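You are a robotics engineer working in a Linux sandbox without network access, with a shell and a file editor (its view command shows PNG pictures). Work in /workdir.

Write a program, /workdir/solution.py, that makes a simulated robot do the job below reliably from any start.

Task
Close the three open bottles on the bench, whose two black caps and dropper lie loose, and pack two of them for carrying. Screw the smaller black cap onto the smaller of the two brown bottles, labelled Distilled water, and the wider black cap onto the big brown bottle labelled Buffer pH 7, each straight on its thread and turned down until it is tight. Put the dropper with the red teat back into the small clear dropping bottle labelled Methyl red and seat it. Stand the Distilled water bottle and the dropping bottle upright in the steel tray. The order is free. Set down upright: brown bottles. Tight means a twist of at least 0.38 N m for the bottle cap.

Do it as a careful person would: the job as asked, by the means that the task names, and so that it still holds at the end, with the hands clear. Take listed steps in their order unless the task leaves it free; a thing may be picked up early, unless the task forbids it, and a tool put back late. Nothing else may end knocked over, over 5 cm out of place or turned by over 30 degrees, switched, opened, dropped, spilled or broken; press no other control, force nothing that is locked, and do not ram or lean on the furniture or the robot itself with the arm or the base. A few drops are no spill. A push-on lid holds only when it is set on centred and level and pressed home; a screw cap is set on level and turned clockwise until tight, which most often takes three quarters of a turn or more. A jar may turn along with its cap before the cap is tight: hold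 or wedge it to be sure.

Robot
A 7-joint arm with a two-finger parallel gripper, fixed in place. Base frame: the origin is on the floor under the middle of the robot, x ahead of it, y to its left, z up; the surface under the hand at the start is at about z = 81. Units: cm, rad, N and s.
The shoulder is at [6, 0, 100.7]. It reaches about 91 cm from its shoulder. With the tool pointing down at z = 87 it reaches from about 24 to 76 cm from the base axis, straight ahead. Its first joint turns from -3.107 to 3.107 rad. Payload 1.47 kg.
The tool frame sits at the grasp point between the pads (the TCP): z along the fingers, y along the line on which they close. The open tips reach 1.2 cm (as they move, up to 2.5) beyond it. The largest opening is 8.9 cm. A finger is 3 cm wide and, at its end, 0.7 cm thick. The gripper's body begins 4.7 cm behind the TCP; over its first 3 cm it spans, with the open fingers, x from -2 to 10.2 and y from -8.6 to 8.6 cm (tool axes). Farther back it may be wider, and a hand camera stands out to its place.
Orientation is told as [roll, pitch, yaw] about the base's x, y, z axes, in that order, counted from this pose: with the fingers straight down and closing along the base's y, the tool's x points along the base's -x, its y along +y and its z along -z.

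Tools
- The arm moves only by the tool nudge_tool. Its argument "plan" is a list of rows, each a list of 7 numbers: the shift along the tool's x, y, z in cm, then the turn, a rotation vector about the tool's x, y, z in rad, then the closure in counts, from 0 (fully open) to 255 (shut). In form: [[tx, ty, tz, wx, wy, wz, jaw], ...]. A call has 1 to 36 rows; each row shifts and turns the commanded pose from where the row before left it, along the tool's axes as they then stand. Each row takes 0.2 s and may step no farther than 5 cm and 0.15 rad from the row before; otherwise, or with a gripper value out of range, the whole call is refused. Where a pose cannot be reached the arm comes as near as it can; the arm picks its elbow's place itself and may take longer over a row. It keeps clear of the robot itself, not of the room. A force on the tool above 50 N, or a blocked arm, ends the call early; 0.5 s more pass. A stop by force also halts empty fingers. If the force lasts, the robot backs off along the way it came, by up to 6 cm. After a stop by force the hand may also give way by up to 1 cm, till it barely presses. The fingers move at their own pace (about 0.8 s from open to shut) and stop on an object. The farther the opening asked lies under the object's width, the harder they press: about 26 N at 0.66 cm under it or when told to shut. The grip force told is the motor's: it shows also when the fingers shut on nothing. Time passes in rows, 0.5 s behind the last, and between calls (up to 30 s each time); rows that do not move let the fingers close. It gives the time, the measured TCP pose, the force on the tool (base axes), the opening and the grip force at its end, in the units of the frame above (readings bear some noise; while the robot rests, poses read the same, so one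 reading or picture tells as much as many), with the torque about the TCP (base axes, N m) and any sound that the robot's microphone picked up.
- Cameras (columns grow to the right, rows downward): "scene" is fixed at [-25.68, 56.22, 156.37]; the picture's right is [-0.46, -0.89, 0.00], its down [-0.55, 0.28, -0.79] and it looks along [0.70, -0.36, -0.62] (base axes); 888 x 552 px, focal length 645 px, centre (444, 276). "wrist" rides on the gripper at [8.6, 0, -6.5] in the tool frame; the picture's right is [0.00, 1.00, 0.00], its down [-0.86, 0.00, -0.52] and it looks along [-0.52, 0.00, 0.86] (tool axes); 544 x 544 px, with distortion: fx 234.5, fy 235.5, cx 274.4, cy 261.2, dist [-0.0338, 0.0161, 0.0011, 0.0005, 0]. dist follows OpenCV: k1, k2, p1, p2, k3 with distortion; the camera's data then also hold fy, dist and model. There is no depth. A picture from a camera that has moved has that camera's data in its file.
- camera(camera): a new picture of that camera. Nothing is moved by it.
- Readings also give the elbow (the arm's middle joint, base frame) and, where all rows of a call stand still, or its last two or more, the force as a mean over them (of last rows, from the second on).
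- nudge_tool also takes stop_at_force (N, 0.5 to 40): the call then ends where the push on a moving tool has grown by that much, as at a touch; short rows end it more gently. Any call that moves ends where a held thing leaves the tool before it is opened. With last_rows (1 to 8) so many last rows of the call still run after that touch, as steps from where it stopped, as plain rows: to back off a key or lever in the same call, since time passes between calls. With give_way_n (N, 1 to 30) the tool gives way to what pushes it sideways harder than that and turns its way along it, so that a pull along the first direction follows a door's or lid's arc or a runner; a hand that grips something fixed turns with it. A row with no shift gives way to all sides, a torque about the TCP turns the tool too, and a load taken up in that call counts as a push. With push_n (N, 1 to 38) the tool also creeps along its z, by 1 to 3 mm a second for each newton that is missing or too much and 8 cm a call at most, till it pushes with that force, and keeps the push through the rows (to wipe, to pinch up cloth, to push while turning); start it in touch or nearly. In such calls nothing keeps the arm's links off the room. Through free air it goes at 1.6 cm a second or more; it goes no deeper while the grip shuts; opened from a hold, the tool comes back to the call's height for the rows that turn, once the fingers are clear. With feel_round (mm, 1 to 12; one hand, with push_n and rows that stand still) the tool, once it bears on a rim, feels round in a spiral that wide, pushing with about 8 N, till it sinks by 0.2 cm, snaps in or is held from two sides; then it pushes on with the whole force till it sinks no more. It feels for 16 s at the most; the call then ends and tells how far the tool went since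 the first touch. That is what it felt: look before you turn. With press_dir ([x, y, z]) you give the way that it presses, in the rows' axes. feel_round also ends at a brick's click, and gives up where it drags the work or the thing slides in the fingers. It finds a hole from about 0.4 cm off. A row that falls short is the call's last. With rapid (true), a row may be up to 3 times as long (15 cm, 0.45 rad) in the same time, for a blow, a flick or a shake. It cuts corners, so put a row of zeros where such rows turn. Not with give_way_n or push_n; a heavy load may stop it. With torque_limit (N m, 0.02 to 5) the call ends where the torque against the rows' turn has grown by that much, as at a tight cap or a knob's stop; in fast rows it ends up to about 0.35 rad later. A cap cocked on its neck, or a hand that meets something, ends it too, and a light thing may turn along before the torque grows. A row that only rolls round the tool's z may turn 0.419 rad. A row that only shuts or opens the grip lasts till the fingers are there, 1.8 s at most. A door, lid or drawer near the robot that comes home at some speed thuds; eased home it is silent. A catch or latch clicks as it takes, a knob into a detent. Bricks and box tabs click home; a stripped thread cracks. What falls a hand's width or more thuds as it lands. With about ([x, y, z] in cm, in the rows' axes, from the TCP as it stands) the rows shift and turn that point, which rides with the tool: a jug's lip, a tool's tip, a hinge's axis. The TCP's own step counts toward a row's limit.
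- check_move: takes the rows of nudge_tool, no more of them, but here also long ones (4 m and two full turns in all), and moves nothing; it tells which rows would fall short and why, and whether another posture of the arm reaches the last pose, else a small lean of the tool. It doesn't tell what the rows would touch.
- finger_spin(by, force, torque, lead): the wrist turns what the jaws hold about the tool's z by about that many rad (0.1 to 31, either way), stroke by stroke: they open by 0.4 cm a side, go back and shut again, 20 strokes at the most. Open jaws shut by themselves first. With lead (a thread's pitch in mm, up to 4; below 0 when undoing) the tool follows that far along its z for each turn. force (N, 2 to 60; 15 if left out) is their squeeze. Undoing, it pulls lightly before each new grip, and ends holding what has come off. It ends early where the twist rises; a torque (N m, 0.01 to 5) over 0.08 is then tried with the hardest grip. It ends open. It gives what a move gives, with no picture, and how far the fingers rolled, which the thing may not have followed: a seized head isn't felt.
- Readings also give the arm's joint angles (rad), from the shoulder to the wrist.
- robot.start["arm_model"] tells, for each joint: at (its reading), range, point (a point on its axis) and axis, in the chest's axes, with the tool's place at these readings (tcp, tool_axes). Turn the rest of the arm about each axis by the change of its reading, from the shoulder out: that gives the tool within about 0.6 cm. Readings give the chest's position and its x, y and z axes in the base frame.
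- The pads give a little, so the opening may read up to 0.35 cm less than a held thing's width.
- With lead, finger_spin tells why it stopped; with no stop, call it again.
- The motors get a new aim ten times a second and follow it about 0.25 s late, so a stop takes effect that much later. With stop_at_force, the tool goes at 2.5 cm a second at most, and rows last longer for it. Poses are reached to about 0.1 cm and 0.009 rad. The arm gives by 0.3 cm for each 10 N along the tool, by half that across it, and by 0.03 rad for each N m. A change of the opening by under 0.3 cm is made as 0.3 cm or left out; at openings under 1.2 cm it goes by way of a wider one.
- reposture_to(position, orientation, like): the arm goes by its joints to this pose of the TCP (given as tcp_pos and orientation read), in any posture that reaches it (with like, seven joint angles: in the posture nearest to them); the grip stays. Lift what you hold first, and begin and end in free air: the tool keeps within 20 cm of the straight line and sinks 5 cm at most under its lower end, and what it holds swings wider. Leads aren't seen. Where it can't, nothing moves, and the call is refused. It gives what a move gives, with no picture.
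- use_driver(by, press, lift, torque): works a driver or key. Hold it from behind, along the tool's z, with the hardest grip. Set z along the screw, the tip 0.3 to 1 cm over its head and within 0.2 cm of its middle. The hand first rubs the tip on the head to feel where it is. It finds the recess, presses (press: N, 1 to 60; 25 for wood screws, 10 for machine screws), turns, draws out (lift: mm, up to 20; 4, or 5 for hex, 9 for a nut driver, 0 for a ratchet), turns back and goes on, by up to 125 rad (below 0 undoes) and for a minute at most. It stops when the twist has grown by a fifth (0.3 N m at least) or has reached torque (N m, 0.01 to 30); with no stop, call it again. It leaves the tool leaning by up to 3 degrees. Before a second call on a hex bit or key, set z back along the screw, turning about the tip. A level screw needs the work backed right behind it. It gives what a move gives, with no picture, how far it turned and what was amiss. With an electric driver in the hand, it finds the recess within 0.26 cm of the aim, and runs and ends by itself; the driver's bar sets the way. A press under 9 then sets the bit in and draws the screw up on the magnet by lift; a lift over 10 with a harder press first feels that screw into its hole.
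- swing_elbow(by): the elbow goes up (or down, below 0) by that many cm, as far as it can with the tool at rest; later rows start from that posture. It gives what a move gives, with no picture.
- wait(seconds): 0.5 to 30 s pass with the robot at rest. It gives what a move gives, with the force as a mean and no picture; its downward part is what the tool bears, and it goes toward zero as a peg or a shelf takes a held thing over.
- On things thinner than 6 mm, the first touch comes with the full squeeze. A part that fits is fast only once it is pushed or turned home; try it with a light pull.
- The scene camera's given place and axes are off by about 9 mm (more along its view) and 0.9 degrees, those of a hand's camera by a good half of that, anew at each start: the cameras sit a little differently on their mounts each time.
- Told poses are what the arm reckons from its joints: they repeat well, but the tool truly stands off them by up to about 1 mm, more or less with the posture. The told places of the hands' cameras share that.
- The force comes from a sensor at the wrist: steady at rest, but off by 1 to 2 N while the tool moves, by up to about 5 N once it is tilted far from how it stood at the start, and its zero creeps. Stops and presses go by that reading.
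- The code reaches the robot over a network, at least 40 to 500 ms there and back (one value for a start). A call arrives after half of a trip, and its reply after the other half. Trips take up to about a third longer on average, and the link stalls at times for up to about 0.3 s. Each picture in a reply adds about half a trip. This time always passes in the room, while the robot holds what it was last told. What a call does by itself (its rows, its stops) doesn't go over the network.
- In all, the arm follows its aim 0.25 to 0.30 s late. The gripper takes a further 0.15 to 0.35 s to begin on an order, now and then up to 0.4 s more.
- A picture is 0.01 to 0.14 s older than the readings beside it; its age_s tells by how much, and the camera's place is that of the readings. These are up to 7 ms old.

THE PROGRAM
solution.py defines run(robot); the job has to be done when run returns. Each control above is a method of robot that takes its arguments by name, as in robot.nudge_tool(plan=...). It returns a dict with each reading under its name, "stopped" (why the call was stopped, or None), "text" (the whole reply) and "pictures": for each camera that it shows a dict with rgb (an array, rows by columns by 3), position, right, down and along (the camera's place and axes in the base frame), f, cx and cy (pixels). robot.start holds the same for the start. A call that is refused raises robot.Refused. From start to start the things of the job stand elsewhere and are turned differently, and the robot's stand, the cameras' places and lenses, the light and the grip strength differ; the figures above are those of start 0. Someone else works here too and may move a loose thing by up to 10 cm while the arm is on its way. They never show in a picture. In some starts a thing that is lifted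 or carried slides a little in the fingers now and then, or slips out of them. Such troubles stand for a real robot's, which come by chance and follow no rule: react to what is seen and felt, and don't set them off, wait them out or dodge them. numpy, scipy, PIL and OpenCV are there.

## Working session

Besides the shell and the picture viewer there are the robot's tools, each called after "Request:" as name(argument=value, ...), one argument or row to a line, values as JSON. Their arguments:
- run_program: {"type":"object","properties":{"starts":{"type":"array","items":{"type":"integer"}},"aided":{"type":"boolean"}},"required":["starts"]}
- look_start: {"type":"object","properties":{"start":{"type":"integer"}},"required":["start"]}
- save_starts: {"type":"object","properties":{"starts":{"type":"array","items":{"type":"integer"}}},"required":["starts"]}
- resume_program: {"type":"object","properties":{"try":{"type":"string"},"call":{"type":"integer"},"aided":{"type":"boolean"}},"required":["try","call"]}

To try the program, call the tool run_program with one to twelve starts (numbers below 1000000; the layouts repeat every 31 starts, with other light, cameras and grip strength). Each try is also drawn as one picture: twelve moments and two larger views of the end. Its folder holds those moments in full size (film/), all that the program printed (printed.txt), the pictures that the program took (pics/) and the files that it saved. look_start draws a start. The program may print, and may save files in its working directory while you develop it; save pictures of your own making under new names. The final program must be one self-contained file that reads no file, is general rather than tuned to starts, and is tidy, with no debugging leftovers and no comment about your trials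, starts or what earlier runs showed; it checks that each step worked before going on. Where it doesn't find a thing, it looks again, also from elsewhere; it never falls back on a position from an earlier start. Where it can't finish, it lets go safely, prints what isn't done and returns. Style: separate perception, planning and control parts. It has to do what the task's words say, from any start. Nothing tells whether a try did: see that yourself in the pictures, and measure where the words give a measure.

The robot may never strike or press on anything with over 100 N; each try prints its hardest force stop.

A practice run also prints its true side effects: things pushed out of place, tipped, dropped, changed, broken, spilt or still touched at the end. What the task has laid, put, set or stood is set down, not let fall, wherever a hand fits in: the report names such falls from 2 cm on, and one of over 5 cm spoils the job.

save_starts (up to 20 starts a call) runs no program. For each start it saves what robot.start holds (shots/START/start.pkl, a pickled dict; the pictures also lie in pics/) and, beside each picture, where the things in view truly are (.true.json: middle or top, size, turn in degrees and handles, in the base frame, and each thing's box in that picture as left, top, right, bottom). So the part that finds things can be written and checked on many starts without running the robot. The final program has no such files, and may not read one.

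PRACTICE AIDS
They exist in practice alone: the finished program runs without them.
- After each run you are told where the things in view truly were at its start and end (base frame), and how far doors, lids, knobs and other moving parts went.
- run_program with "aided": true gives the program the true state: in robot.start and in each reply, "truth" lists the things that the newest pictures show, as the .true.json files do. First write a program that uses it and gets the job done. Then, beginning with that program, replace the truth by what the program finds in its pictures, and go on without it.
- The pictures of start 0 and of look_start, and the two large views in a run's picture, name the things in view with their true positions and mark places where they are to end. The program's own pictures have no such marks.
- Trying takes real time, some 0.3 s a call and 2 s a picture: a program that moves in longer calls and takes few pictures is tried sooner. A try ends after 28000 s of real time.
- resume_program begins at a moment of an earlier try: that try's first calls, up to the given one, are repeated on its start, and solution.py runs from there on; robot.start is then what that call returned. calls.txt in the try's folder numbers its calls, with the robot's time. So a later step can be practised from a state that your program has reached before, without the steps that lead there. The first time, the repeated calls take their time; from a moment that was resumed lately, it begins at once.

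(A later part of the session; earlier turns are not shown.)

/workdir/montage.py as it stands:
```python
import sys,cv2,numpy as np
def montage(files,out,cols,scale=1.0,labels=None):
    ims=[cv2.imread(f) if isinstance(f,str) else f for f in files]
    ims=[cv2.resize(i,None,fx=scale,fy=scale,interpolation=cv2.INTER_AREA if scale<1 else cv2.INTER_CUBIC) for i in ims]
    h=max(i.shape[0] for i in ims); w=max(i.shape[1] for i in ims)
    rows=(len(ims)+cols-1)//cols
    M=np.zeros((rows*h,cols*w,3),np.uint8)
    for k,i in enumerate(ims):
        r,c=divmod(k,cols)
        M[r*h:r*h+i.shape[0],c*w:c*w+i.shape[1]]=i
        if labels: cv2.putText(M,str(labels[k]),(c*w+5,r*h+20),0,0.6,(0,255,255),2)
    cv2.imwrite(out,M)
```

View /workdir/view/a.png

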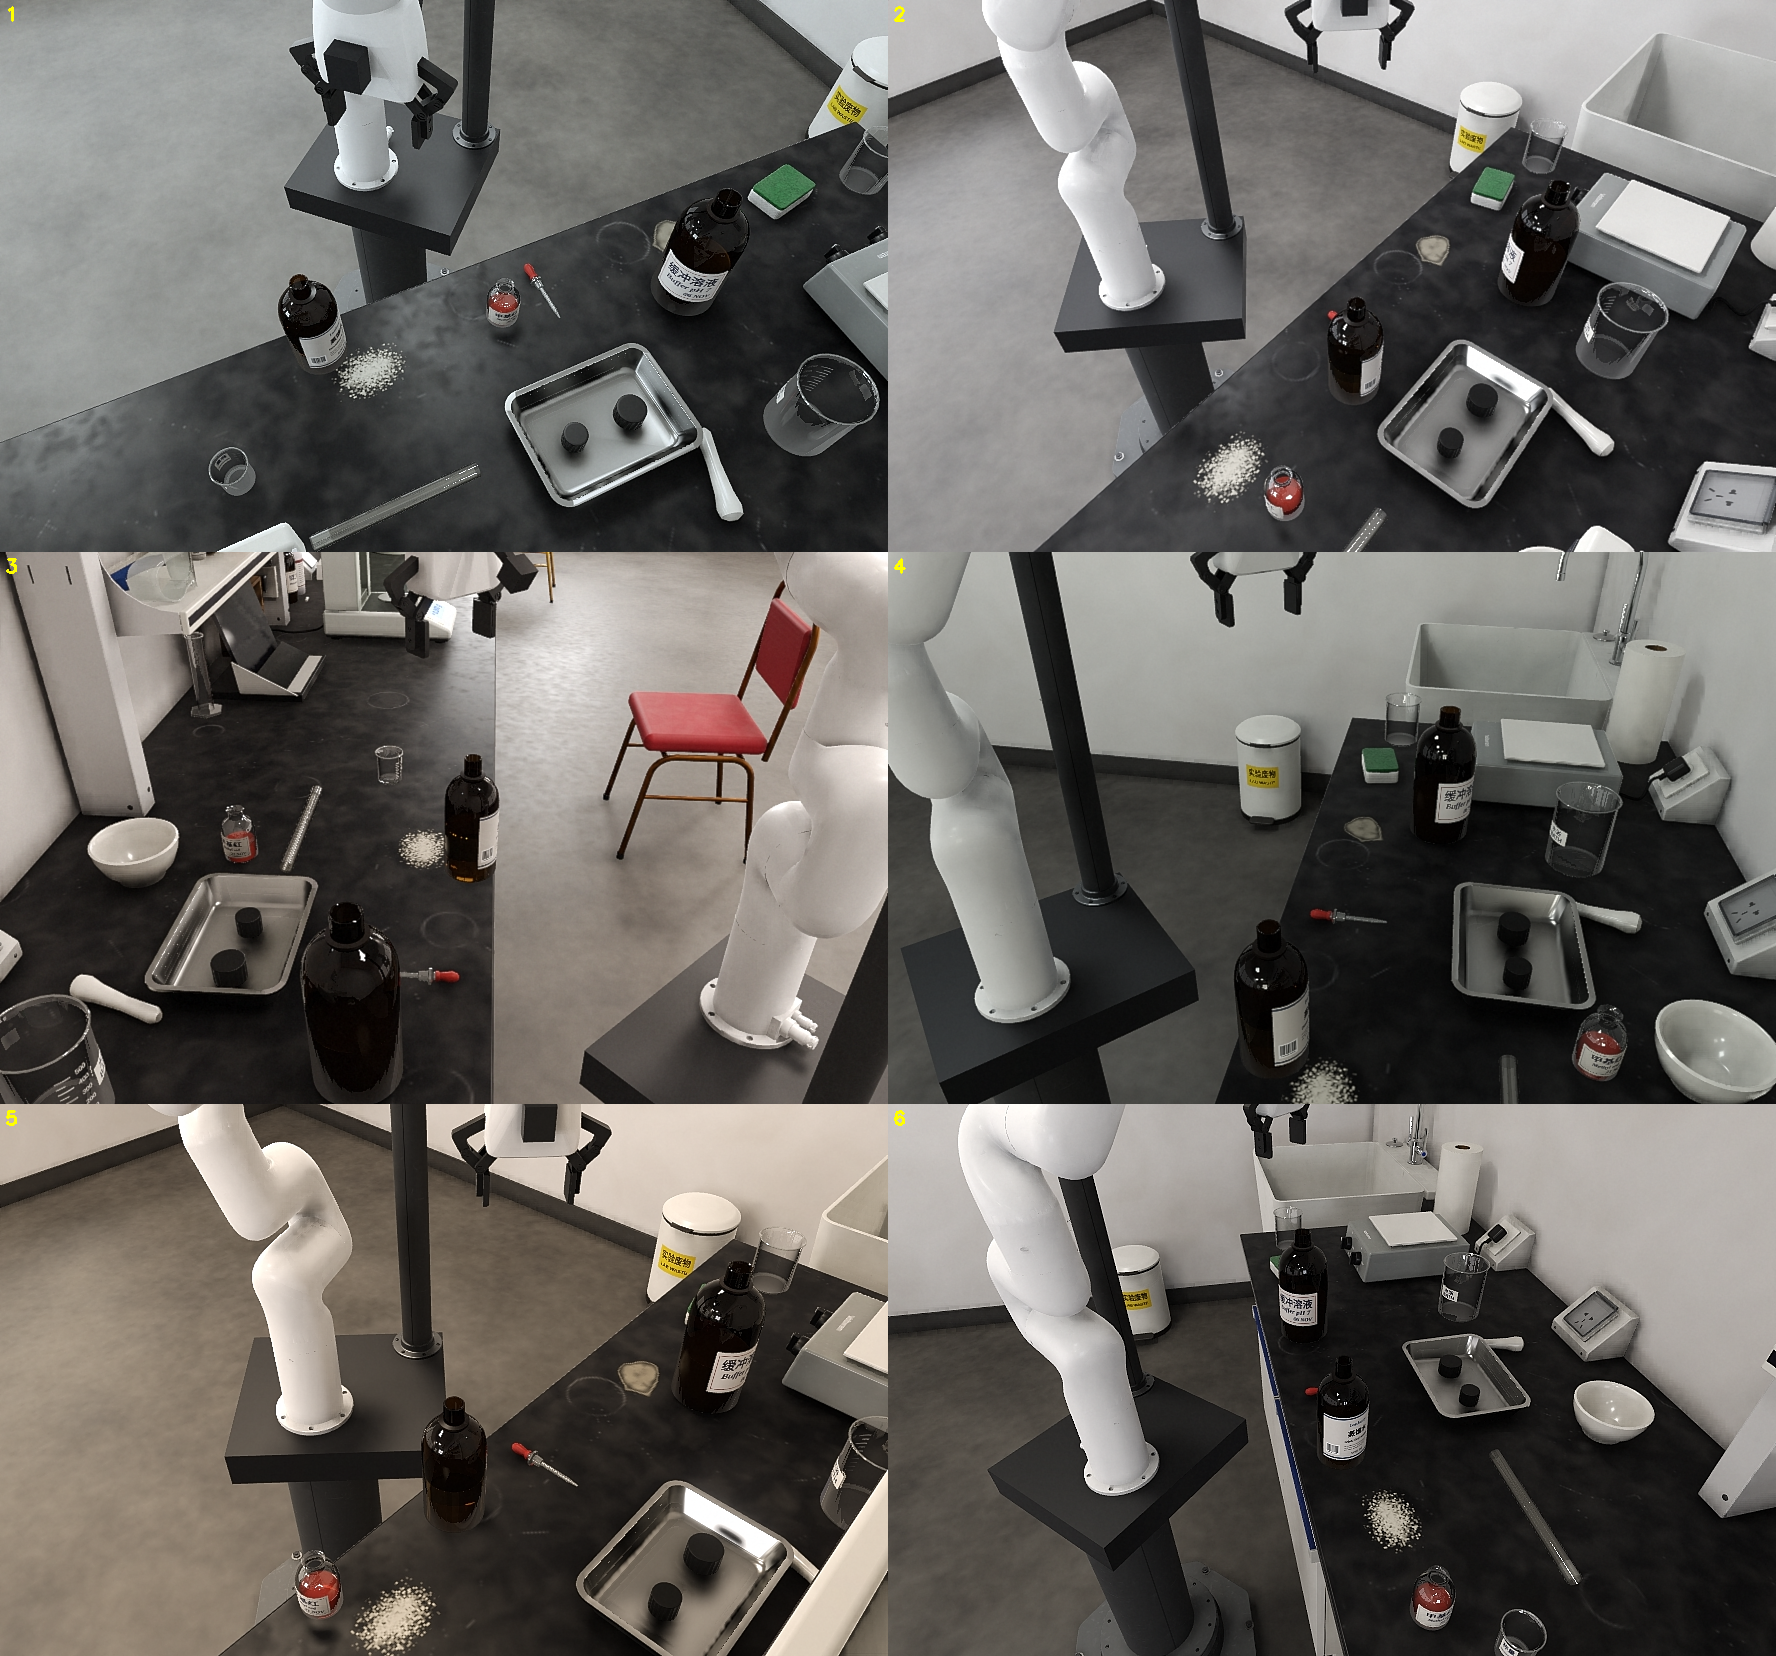

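View /workdir/view/b.png

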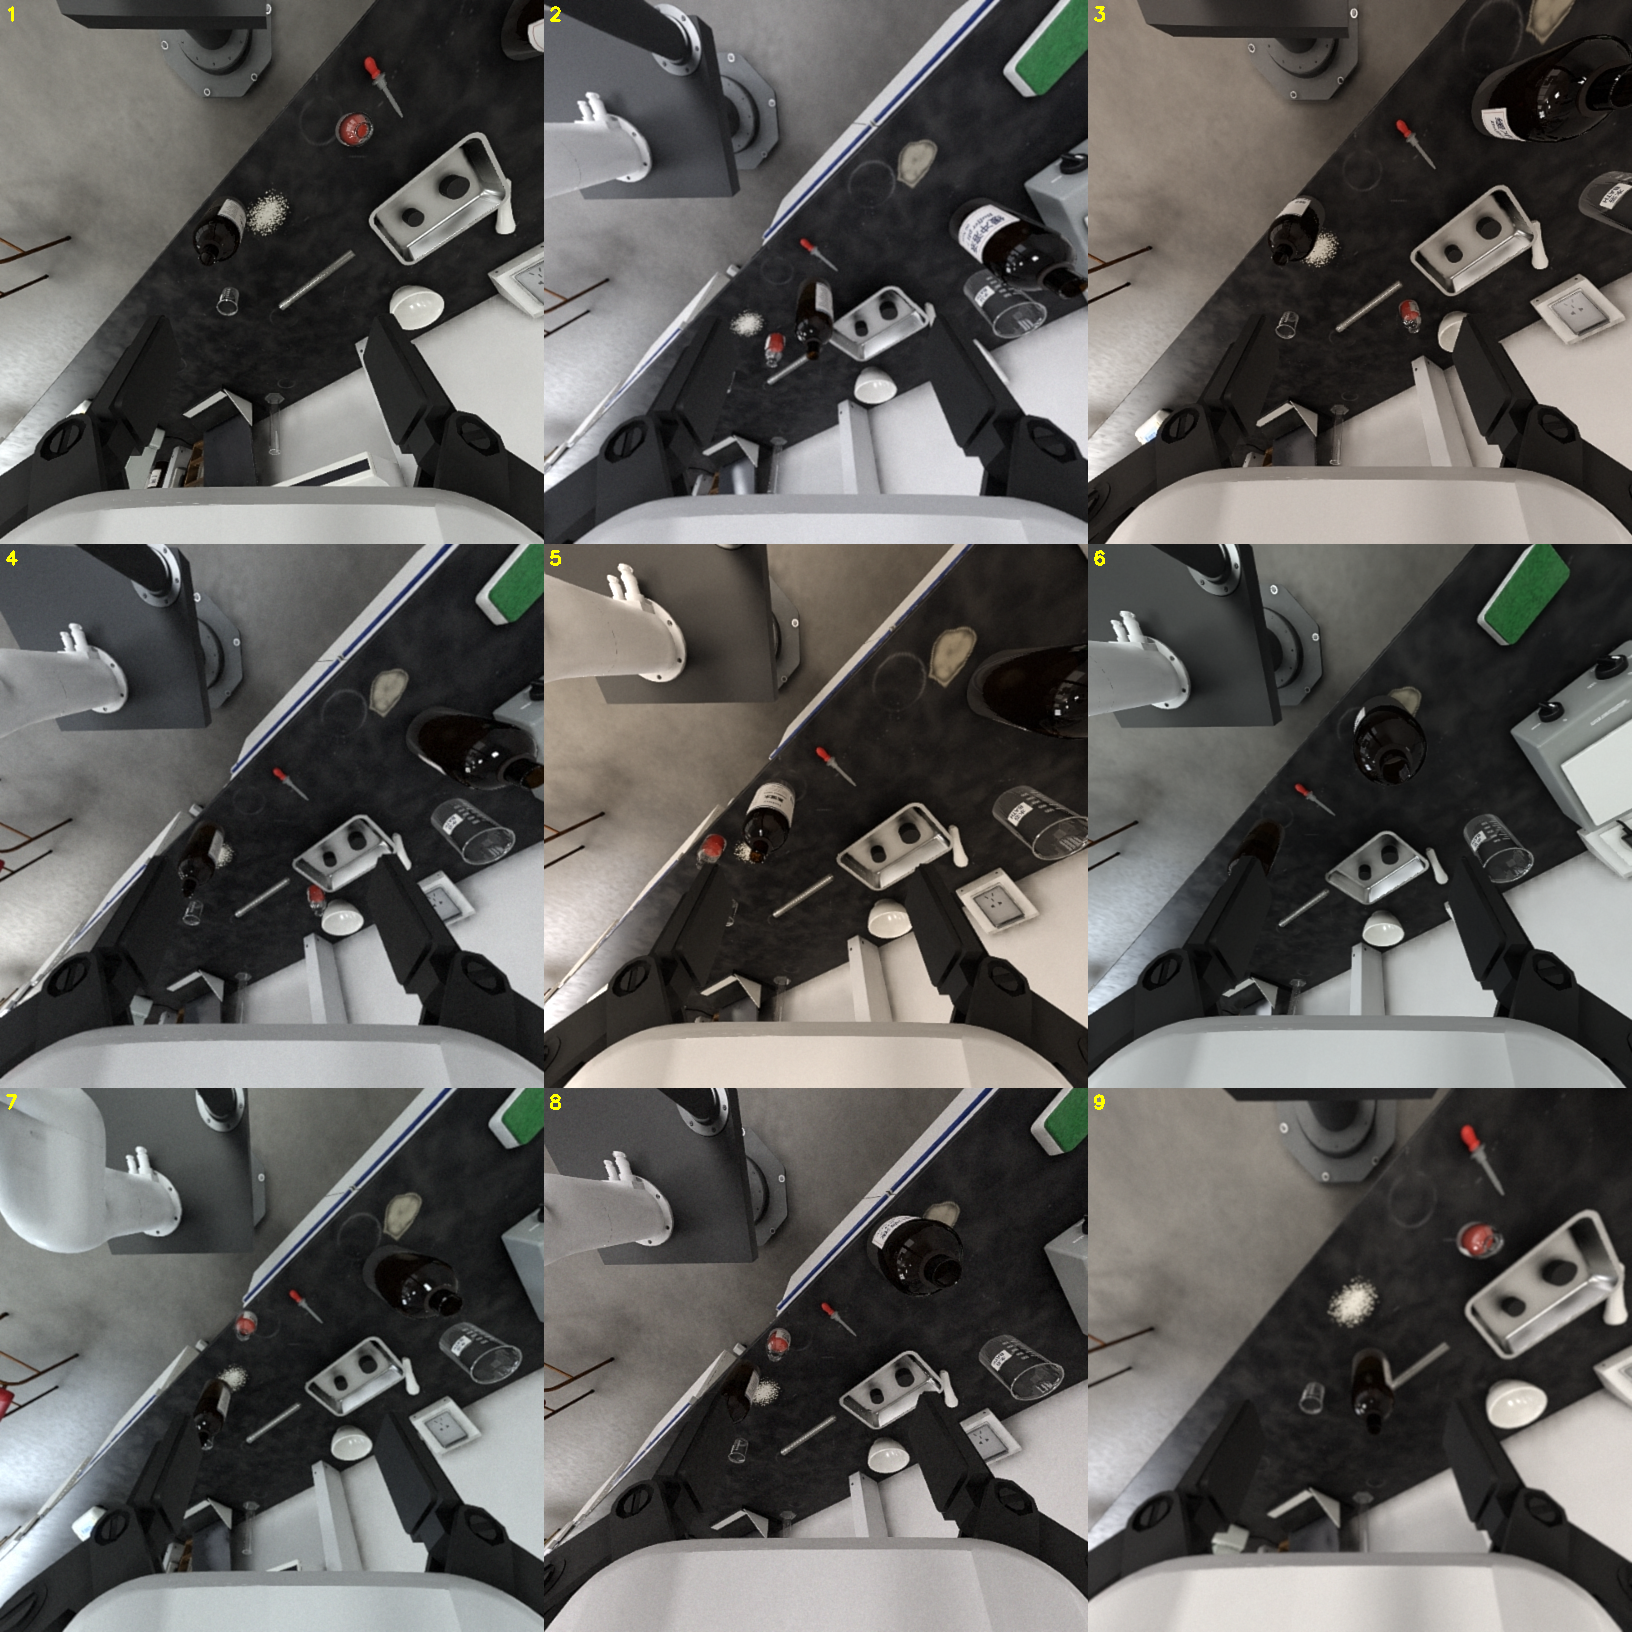

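```bash
cd /workdir; mkdir -p dev; cat > dev/base.py <<'E'
import numpy as np, pickle, time
from scipy.spatial.transform import Rotation as Rot
R0=np.diag([-1.,1.,-1.])
def rot_of(o): return Rot.from_euler('xyz',o).as_matrix()@R0
def rpy_of(R): return Rot.from_matrix(R@R0).as_euler('xyz')
def down(yaw): return rot_of([0,0,yaw])
class Arm:
    def __init__(s,robot):
        s.r=robot; s.last=robot.start; s.jaw=0 if robot.start['width']>8 else 255
    @property
    def p(s): return np.array(s.last['tcp_pos'],float)
    @property
    def R(s): return rot_of(s.last['orientation'])
    def rows(s,p,R,step=4.5,turn=0.14,jaw=None):
        p0,R0_=s.p,s.R
        w=Rot.from_matrix(R0_.T@R).as_rotvec()
        n=int(max(1,np.ceil(np.linalg.norm(p-p0)/step),np.ceil(np.linalg.norm(w)/turn)))
        out=[]
        for k in range(n):
            Rk=R0_@Rot.from_rotvec(w*k/n).as_matrix()
            out.append([*map(float,Rk.T@(p-p0)/n),*map(float,w/n),s.jaw if jaw is None else jaw])
        return out
    def go(s,p,R=None,step=4.5,turn=0.14,**kw):
        p=np.array(p,float); R=s.R if R is None else R
        rows=s.rows(p,R,step,turn)
        for k in range(0,len(rows),36):
            s.last=s.r.nudge_tool(plan=rows[k:k+36],**kw)
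            if s.last['stopped']: break
        return s.last
    def grip(s,jaw):
        s.jaw=jaw; s.last=s.r.nudge_tool(plan=[[0,0,0,0,0,0,jaw]]); return s.last
    def brief(s,tag=''):
        l=s.last
        print(tag,{k:l.get(k) for k in('t','tcp_pos','orientation','wrist_force','moment','width','finger_force','joint angles','stopped')})
def truth(start):
    T={}
    for t in start['truth'] if isinstance(start['truth'],list) else []:
        pass
    return T
E
cat dev/base.py > solution.py; cat >> solution.py <<'E'
def run(robot):
    print(robot.start['truth'])
    a=Arm(robot)
    t0=time.time()
    a.go([36,28,122],down(0)); print(time.time()-t0, a.last.keys(), a.last['pictures'].keys()); print(a.last['text']); print(a.last['truth'])
    for name,(x,y,z) in dict(small=(49.4,4.8,100.2),big=(25.7,57.9,103.7),drop=(65.5,16.4,89.4),dropper=(30.8,30.8,82.1),cap=(50.2,44.6,84)).items():
        yaw=np.arctan2(y,x)+np.pi/2+0.3 if False else 0.0
        a.go([a.p[0],a.p[1],113],down(yaw))
        a.go([x,y,113],down(yaw)); a.brief(name)
        for dz in (8,3):
            a.go([x,y,z+dz],down(yaw)); a.brief(name)
            r=robot.camera(camera='wrist')
    print(r['text'])
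E
```

```text
(no output)
```

Request:
run_program(
  starts=[0],
  aided=true,
)

```text
start 0: the program ran to its end; ended at 38 s after 31 calls; force stops 0; side effects: none; picture: runs/003_start0/film.png
truly, at the start (base frame, cm): reagent bottle middle [49.4, 4.8, 90.6], turned -28.0 degrees; reagent bottle middle [25.7, 57.9, 92.3], turned -21.0 degrees; dropping bottle middle [65.5, 16.4, 85.2], turned -77.0 degrees; steel tray top [50.2, 44.6, 81.3], turned -45.0 degrees; dropper middle [30.8, 30.8, 82.1], turned -45.0 degrees; bottle cap middle [53.0, 41.7, 82.7], turned -45.0 degrees
truly, at the end (base frame, cm): reagent bottle middle [49.4, 4.8, 90.6], turned -28.0 degrees; reagent bottle middle [25.7, 57.9, 92.3], turned -21.0 degrees; dropping bottle middle [65.5, 16.4, 85.2], turned -77.0 degrees; steel tray top [50.2, 44.6, 81.3], turned -45.0 degrees; steel tray middle [50.2, 44.6, 83.1], turned -45.0 degrees; bottle cap middle [53.0, 41.7, 82.7], turned -45.0 degrees; bottle cap middle [46.6, 48.1, 82.7], turned -45.0 degrees; porcelain pestle middle [51.0, 60.9, 82.3], turned -45.0 degrees; porcelain mortar middle [75.6, 47.4, 84.1], turned -45.0 degrees; dropper middle [30.8, 30.8, 82.1], turned -45.0 degrees; end cupboard right drawer middle [35.8, 42.8, 63.2], slid to 0.0 (shut 0.0, open 36.0); bath beaker middle [39.6, 70.7, 87.3], turned -75.0 degrees; comparison tube middle [70.0, 22.3, 82.0], turned -135.0 degrees; end socket cover middle [66.0, 73.2, 88.1], turned to -0.0 degrees (shut 0.0, open 140.0)
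truly, parts that move: stirrer plate stir dial turns from 0 (shut) to 180 (open) degrees: 0 at the start, 0 to 0 on the way, 0 at the end; stirrer plate heat dial turns from 270 (shut) to 0 (open) degrees: 270 at the start, 270 to 270 on the way, 270 at the end; end cupboard right drawer slides from 0 (shut) to 360 (open) mm: 0 at the start, 0 to 0 on the way, 0 at the end; end socket cover turns from 0 (shut) to 140 (open) degrees: -0 at the start, -0 to -0 on the way, -0 at the end
, 1.581, -1.911], 'stopped': None}
drop {'t': 19.8, 'tcp_pos': [64.11, 17.59, 113.11], 'orientation': [-0.005, 0.0, 0.0], 'wrist_force': [0.5, -0.3, -0.1], 'moment': [0.05, 0.05, -0.02], 'width': 8.89, 'finger_force': 0.0, 'joint angles': [0.375, 0.74, -0.26, 0.492, 0.18, 1.922, -2.899], 'stopped': None}
drop {'t': 21.5, 'tcp_pos': [65.44, 16.48, 97.44], 'orientation': [0.0, 0.001, -0.002], 'wrist_force': [-0.1, 0.0, 0.1], 'moment': [0.0, -0.01, 0.0], 'width': 8.89, 'finger_force': 0.1, 'joint angles': [0.398, 0.522, -0.178, 1.319, 0.091, 1.311, -2.92], 'stopped': None}
drop {'t': 22.6, 'tcp_pos': [65.54, 16.39, 92.44], 'orientation': [0.0, 0.0, -0.002], 'wrist_force': [0.0, -0.3, 0.5], 'moment': [0.05, 0.0, 0.0], 'width': 8.89, 'finger_force': 0.1, 'joint angles': [0.391, 0.546, -0.164, 1.424, 0.091, 1.18, -2.925], 'stopped': None}
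dropper {'t': 27.3, 'tcp_pos': [30.62, 30.66, 112.99], 'orientation': [0.0, 0.0, -0.002], 'wrist_force': [-0.2, -0.4, 0.4], 'moment': [0.05, -0.02, 0.0], 'width': 8.89, 'finger_force': 0.0, 'joint angles': [0.641, -0.272, 0.209, 1.848, 0.056, 1.559, -2.299], 'stopped': None}
dropper {'t': 29.1, 'tcp_pos': [30.9, 30.78, 90.1], 'orientation': [-0.003, -0.002, 0.005], 'wrist_force': [0.1, -0.2, 0.4], 'moment': [0.04, 0.01, 0.0], 'width': 8.89, 'finger_force': 0.0, 'joint angles': [0.651, -0.162, 0.237, 2.412, 0.044, 0.888, -2.29], 'stopped': None}
dropper {'t': 30.2, 'tcp_pos': [30.83, 30.8, 85.12], 'orientation': [-0.002, 0.007, -0.003], 'wrist_force': [-0.1, 0.0, 0.4], 'moment': [0.01, -0.01, -0.01], 'width': 8.89, 'finger_force': 0.1, 'joint angles': [0.648, -0.061, 0.244, 2.473, 0.03, 0.733, -2.269], 'stopped': None}
cap {'t': 34.4, 'tcp_pos': [48.68, 43.46, 112.93], 'orientation': [0.002, -0.002, 0.003], 'wrist_force': [0.0, -0.1, 0.1], 'moment': [0.02, 0.0, 0.01], 'width': 8.89, 'finger_force': 0.0, 'joint angles': [0.73, 0.726, 0.204, 0.522, -0.143, 1.899, -2.309], 'stopped': None}
cap {'t': 36.3, 'tcp_pos': [50.09, 44.55, 91.97], 'orientation': [-0.003, 0.002, -0.005], 'wrist_force': [0.2, -0.2, -0.2], 'moment': [0.02, 0.03, 0.0], 'width': 8.89, 'finger_force': 0.1, 'joint angles': [0.675, 0.588, 0.161, 1.368, -0.096, 1.196, -2.292], 'stopped': None}
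cap {'t': 37.6, 'tcp_pos': [50.28, 44.63, 87.05], 'orientation': [0.004, 0.0, 0.003], 'wrist_force': [-0.1, -0.2, 0.1], 'moment': [0.03, -0.01, 0.0], 'width': 8.89, 'finger_force': 0.0, 'joint angles': [0.667, 0.632, 0.166, 1.445, -0.108, 1.07, -2.295], 'stopped': None}
taken
```

```bash
cd /workdir; ls -R runs/003_start0 | head -80; head -c 7000 runs/003_start0/printed.txt; cat runs/003_start0/calls.txt | head
```

```text
runs/003_start0:
calls.txt
film
film.png
pics
printed.txt
solution.py

runs/003_start0/film:
00_0s.png
01_7s.png
02_7s.png
03_13s.png
04_20s.png
05_20s.png
06_27s.png
07_27s.png
08_32s.png
09_38s.png
10_38s.png
11_38s.png

runs/003_start0/pics:
000_scene.json
000_scene.png
000_wrist.json
000_wrist.png
006_wrist.json
006_wrist.png
008_wrist.json
008_wrist.png
013_wrist.json
013_wrist.png
015_wrist.json
015_wrist.png
020_wrist.json
020_wrist.png
022_wrist.json
022_wrist.png
027_wrist.json
027_wrist.png
029_wrist.json
029_wrist.png
034_wrist.json
034_wrist.png
037_wrist.json
037_wrist.png
[{'name': 'reagent bottle', 'centre': [49.4, 4.8, 90.6], 'size': [8.0, 8.0, 19.2], 'yaw': -28.0, 'tilt': 0, 'foot_top_z': [81.0, 100.2]}, {'name': 'reagent bottle', 'centre': [25.7, 57.9, 92.3], 'size': [10.0, 10.0, 22.7], 'yaw': -21.0, 'tilt': 0, 'foot_top_z': [81.0, 103.7]}, {'name': 'dropping bottle', 'centre': [65.5, 16.4, 85.2], 'size': [5.1, 5.1, 8.4], 'yaw': -77.0, 'tilt': 0, 'foot_top_z': [81.0, 89.4]}, {'name': 'steel tray', 'top': [50.2, 44.6, 81.3], 'size': [17.0, 11.0], 'yaw': -45.0}, {'name': 'dropper', 'centre': [30.8, 30.8, 82.1], 'size': [2.2, 2.2, 11.1], 'yaw': -45.0, 'tilt': 90, 'foot_top_z': [81.0, 83.2]}, {'name': 'bottle cap', 'centre': [53.0, 41.7, 82.7], 'size': [3.4, 3.4, 2.7], 'yaw': -45.0, 'tilt': 0, 'foot_top_z': [81.4, 84.1]}]
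1.2462193965911865 dict_keys(['stopped', 'text', 't', 'tcp_pos', 'orientation', 'wrist_force', 'moment', 'width', 'finger_force', 'joint angles', 'elbow', "joints allow a turn about the tool's z of", 'chest position', 'chest axes', 'truth', 'pictures']) dict_keys([])
t: 0.8
tcp_pos: [36.04, 27.99, 122.01]
orientation: [0.002, 0.0, -0.002]
wrist_force: [-0.1, 0.1, -0.1]
moment: [-0.01, 0.0, 0.0]
width: 8.89
finger_force: 0.1
joint angles: [0.738, -0.099, 0.01, 1.41, 0.002, 1.829, -2.391]
elbow: [7.68, 1.6, 130.4]
joints allow a turn about the tool's z of: [5.411, -0.698]
chest position: [-0.0, -0.0, 100.7]
chest axes: [[1.0, 0.0, 0.0], [0.0, 1.0, 0.0], [0.0, 0.0, 1.0]]
[{'name': 'reagent bottle', 'centre': [49.4, 4.8, 90.6], 'size': [8.0, 8.0, 19.2], 'yaw': -28.0, 'tilt': 0, 'foot_top_z': [81.0, 100.2]}, {'name': 'reagent bottle', 'centre': [25.7, 57.9, 92.3], 'size': [10.0, 10.0, 22.7], 'yaw': -21.0, 'tilt': 0, 'foot_top_z': [81.0, 103.7]}, {'name': 'dropping bottle', 'centre': [65.5, 16.4, 85.2], 'size': [5.1, 5.1, 8.4], 'yaw': -77.0, 'tilt': 0, 'foot_top_z': [81.0, 89.4]}, {'name': 'steel tray', 'top': [50.2, 44.6, 81.3], 'size': [17.0, 11.0], 'yaw': -45.0}, {'name': 'dropper', 'centre': [30.8, 30.8, 82.1], 'size': [2.2, 2.2, 11.1], 'yaw': -45.0, 'tilt': 90, 'foot_top_z': [81.0, 83.2]}, {'name': 'bottle cap', 'centre': [53.0, 41.7, 82.7], 'size': [3.4, 3.4, 2.7], 'yaw': -45.0, 'tilt': 0, 'foot_top_z': [81.4, 84.1]}]
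small {'t': 4.7, 'tcp_pos': [49.48, 4.89, 113.04], 'orientation': [0.0, -0.002, 0.002], 'wrist_force': [0.3, 0.0, 0.1], 'moment': [0.0, 0.05, 0.0], 'width': 8.89, 'finger_force': 0.0, 'joint angles': [0.497, -0.127, -0.353, 1.703, -0.044, 1.557, -2.995], 'stopped': None}
small {'t': 6.5, 'tcp_pos': [49.41, 4.73, 108.19], 'orientation': [-0.007, 0.002, 0.002], 'wrist_force': [0.3, -0.3, 0.2], 'moment': [0.05, 0.04, 0.0], 'width': 8.89, 'finger_force': 0.0, 'joint angles': [0.492, -0.15, -0.347, 1.864, -0.058, 1.422, -2.986], 'stopped': None}
small {'t': 7.7, 'tcp_pos': [49.43, 4.79, 103.27], 'orientation': [0.002, -0.002, 0.0], 'wrist_force': [0.1, 0.1, 0.0], 'moment': [-0.02, -0.01, 0.0], 'width': 8.89, 'finger_force': 0.1, 'joint angles': [0.485, -0.154, -0.349, 2.007, -0.054, 1.276, -2.988], 'stopped': None}
big {'t': 13.0, 'tcp_pos': [25.81, 57.86, 112.88], 'orientation': [0.007, 0.003, 0.002], 'wrist_force': [0.2, 0.0, 0.1], 'moment': [-0.01, 0.03, 0.01], 'width': 8.89, 'finger_force': 0.0, 'joint angles': [1.264, 0.792, -0.106, 0.396, 0.087, 1.95, -1.92], 'stopped': None}
big {'t': 14.0, 'tcp_pos': [25.77, 58.02, 111.81], 'orientation': [-0.009, 0.0, 0.0], 'wrist_force': [-0.1, 0.5, -0.2], 'moment': [-0.07, -0.03, 0.01], 'width': 8.89, 'finger_force': 0.1, 'joint angles': [1.262, 0.728, -0.056, 0.545, 0.037, 1.876, -1.911], 'stopped': None}
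big {'t': 15.3, 'tcp_pos': [25.72, 57.8, 106.67], 'orientation': [0.0, 0.005, -0.002], 'wrist_force': [0.3, 0.2, 0.0], 'moment': [-0.03, 0.03, 0.0], 'width': 8.89, 'finger_force': 0.1, 'joint angles': [1.269, 0.529, -0.049, 1.033, 0.03, 1.581, -1.911], 'stopped': None}
drop {'t': 19.8, 'tcp_pos': [64.11, 17.59, 113.11], 'orientation': [-0.005, 0.0, 0.0], 'wrist_force': [0.5, -0.3, -0.1], 'moment': [0.05, 0.05, -0.02], 'width': 8.89, 'finger_force': 0.0, 'joint angles': [0.375, 0.74, -0.26, 0.492, 0.18, 1.922, -2.899], 'stopped': None}
drop {'t': 21.5, 'tcp_pos': [65.44, 16.48, 97.44], 'orientation': [0.0, 0.001, -0.002], 'wrist_force': [-0.1, 0.0, 0.1], 'moment': [0.0, -0.01, 0.0], 'width': 8.89, 'finger_force': 0.1, 'joint angles': [0.398, 0.522, -0.178, 1.319, 0.091, 1.311, -2.92], 'stopped': None}
drop {'t': 22.6, 'tcp_pos': [65.54, 16.39, 92.44], 'orientation': [0.0, 0.0, -0.002], 'wrist_force': [0.0, -0.3, 0.5], 'moment': [0.05, 0.0, 0.0], 'width': 8.89, 'finger_force': 0.1, 'joint angles': [0.391, 0.546, -0.164, 1.424, 0.091, 1.18, -2.925], 'stopped': None}
dropper {'t': 27.3, 'tcp_pos': [30.62, 30.66, 112.99], 'orientation': [0.0, 0.0, -0.002], 'wrist_force': [-0.2, -0.4, 0.4], 'moment': [0.05, -0.02, 0.0], 'width': 8.89, 'finger_force': 0.0, 'joint angles': [0.641, -0.272, 0.209, 1.848, 0.056, 1.559, -2.299], 'stopped': None}
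dropper {'t': 29.1, 'tcp_pos': [30.9, 30.78, 90.1], 'orientation': [-0.003, -0.002, 0.005], 'wrist_force': [0.1, -0.2, 0.4], 'moment': [0.04, 0.01, 0.0], 'width': 8.89, 'finger_force': 0.0, 'joint angles': [0.651, -0.162, 0.237, 2.412, 0.044, 0.888, -2.29], 'stopped': None}
dropper {'t': 30.2, 'tcp_pos': [30.83, 30.8, 85.12], 'orientation': [-0.002, 0.007, -0.003], 'wrist_force': [-0.1, 0.0, 0.4], 'moment': [0.01, -0.01, -0.01], 'width': 8.89, 'finger_force': 0.1, 'joint angles': [0.648, -0.061, 0.244, 2.473, 0.03, 0.733, -2.269], 'stopped': None}
cap {'t': 34.4, 'tcp_pos': [48.68, 43.46, 112.93], 'orientation': [0.002, -0.002, 0.003], 'wrist_force': [0.0, -0.1, 0.1], 'moment': [0.02, 0.0, 0.01], 'width': 8.89, 'finger_force': 0.0, 'joint angles': [0.73, 0.726, 0.204, 0.522, -0.143, 1.899, -2.309], 'stopped': None}
cap {'t': 36.3, 'tcp_pos': [50.09, 44.55, 91.97], 'orientation': [-0.003, 0.002, -0.005], 'wrist_force': [0.2, -0.2, -0.2], 'moment': [0.02, 0.03, 0.0], 'width': 8.89, 'finger_force': 0.1, 'joint angles': [0.675, 0.588, 0.161, 1.368, -0.096, 1.196, -2.292], 'stopped': None}
cap {'t': 37.6, 'tcp_pos': [50.28, 44.63, 87.05], 'orientation': [0.004, 0.0, 0.003], 'wrist_force': [-0.1, -0.2, 0.1], 'moment': [0.03, -0.01, 0.0], 'width': 8.89, 'finger_force': 0.0, 'joint angles': [0.667, 0.632, 0.166, 1.445, -0.108, 1.07, -2.295], 'stopped': None}
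taken
1 0.8 s nudge_tool
2 2.1 s nudge_tool
3 4.7 s nudge_tool
4 6.5 s nudge_tool
5 6.6 s camera
6 7.7 s nudge_tool
7 7.7 s camera
8 9.0 s nudge_tool
9 13.0 s nudge_tool
10 14.0 s nudge_tool
```

View /workdir/runs/003_start0/film.png

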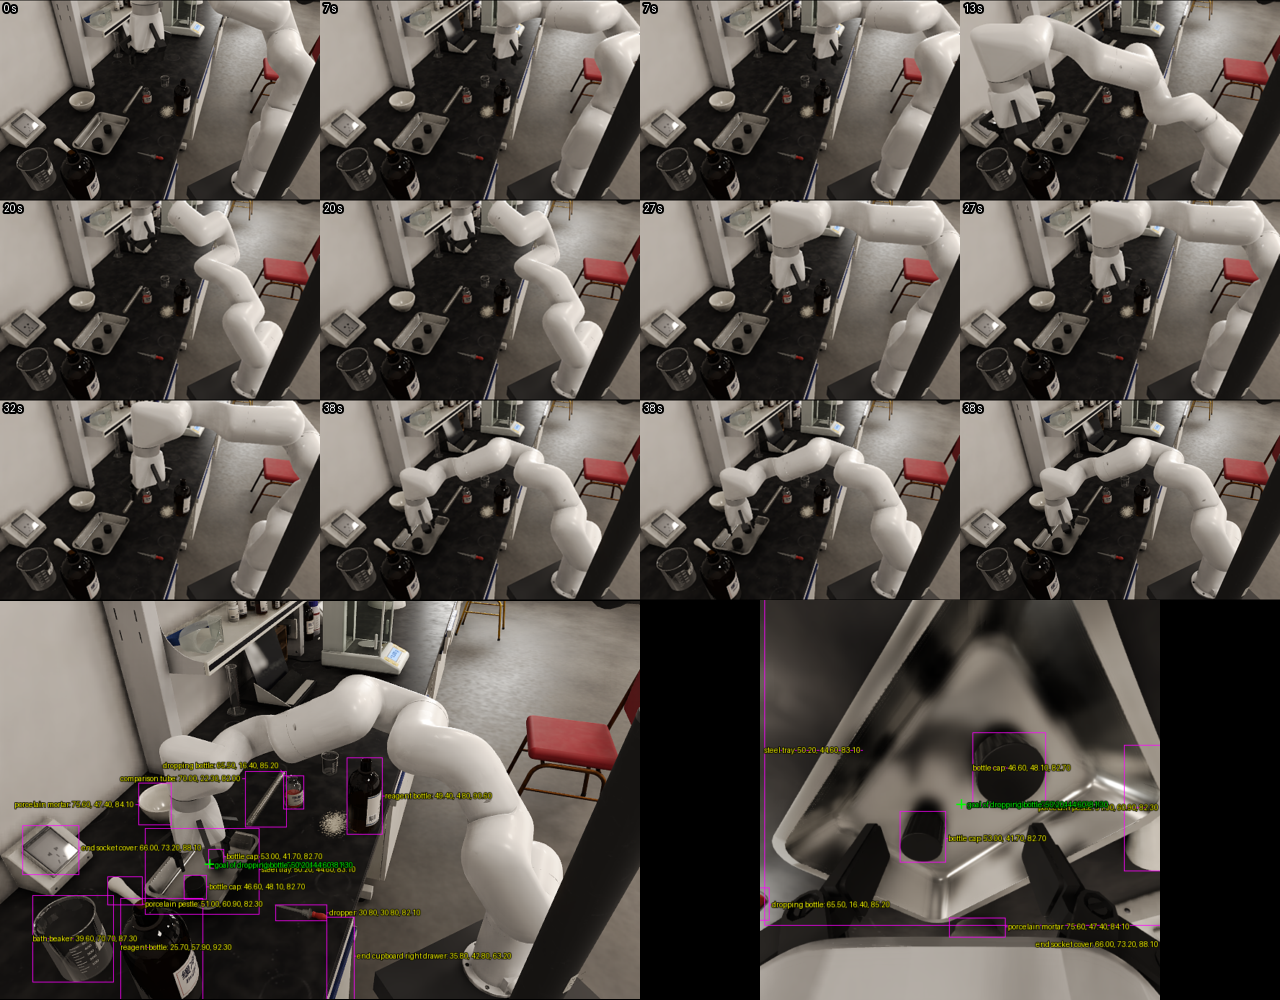

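```bash
cd /workdir; python3 -c "
from montage import *
import glob
f=sorted(glob.glob('runs/003_start0/pics/*wrist.png'))[1:10]
montage(f,'view/a.png',3,1,[x[-13:] for x in f])
"
```

```text
(no output)
```

View /workdir/view/a.png

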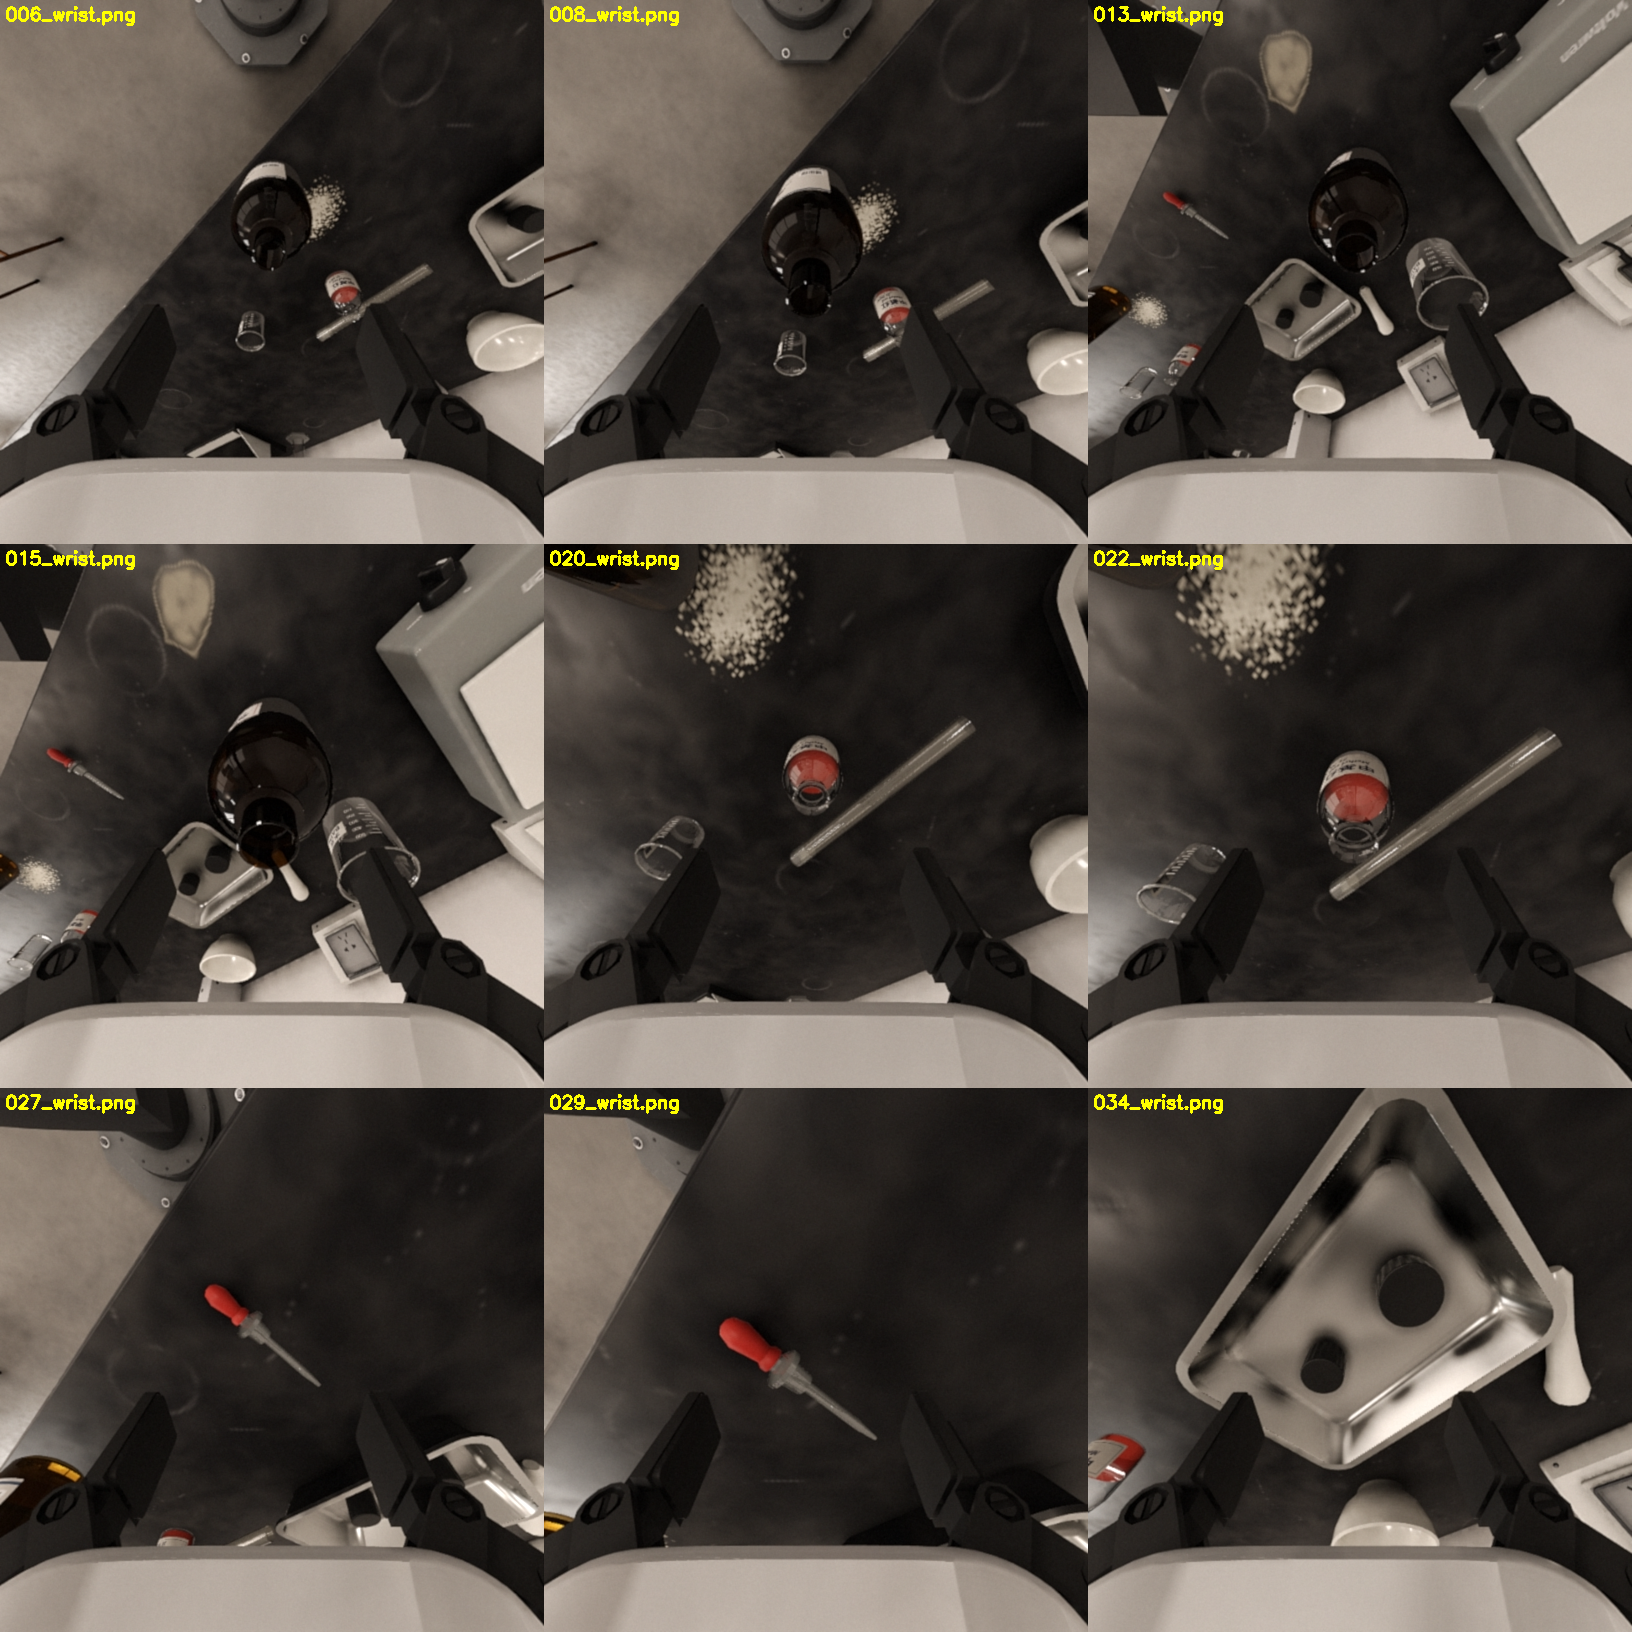

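```bash
cd /workdir; python3 -c "
from montage import *
def crop(n,x,y,s=90,g=0.5):
    i=cv2.imread(f'runs/003_start0/pics/{n}_wrist.png')[y-s:y+s,x-s:x+s]
    return (255*(i/255.)**g).astype(np.uint8)
montage([crop('008',268,245),crop('015',270,240),crop('022',268,262),crop('029',255,290),crop('037',290,300,90),crop('006',268,220)],'view/a.png',3,3.2)
"
```

```text
(no output)
```

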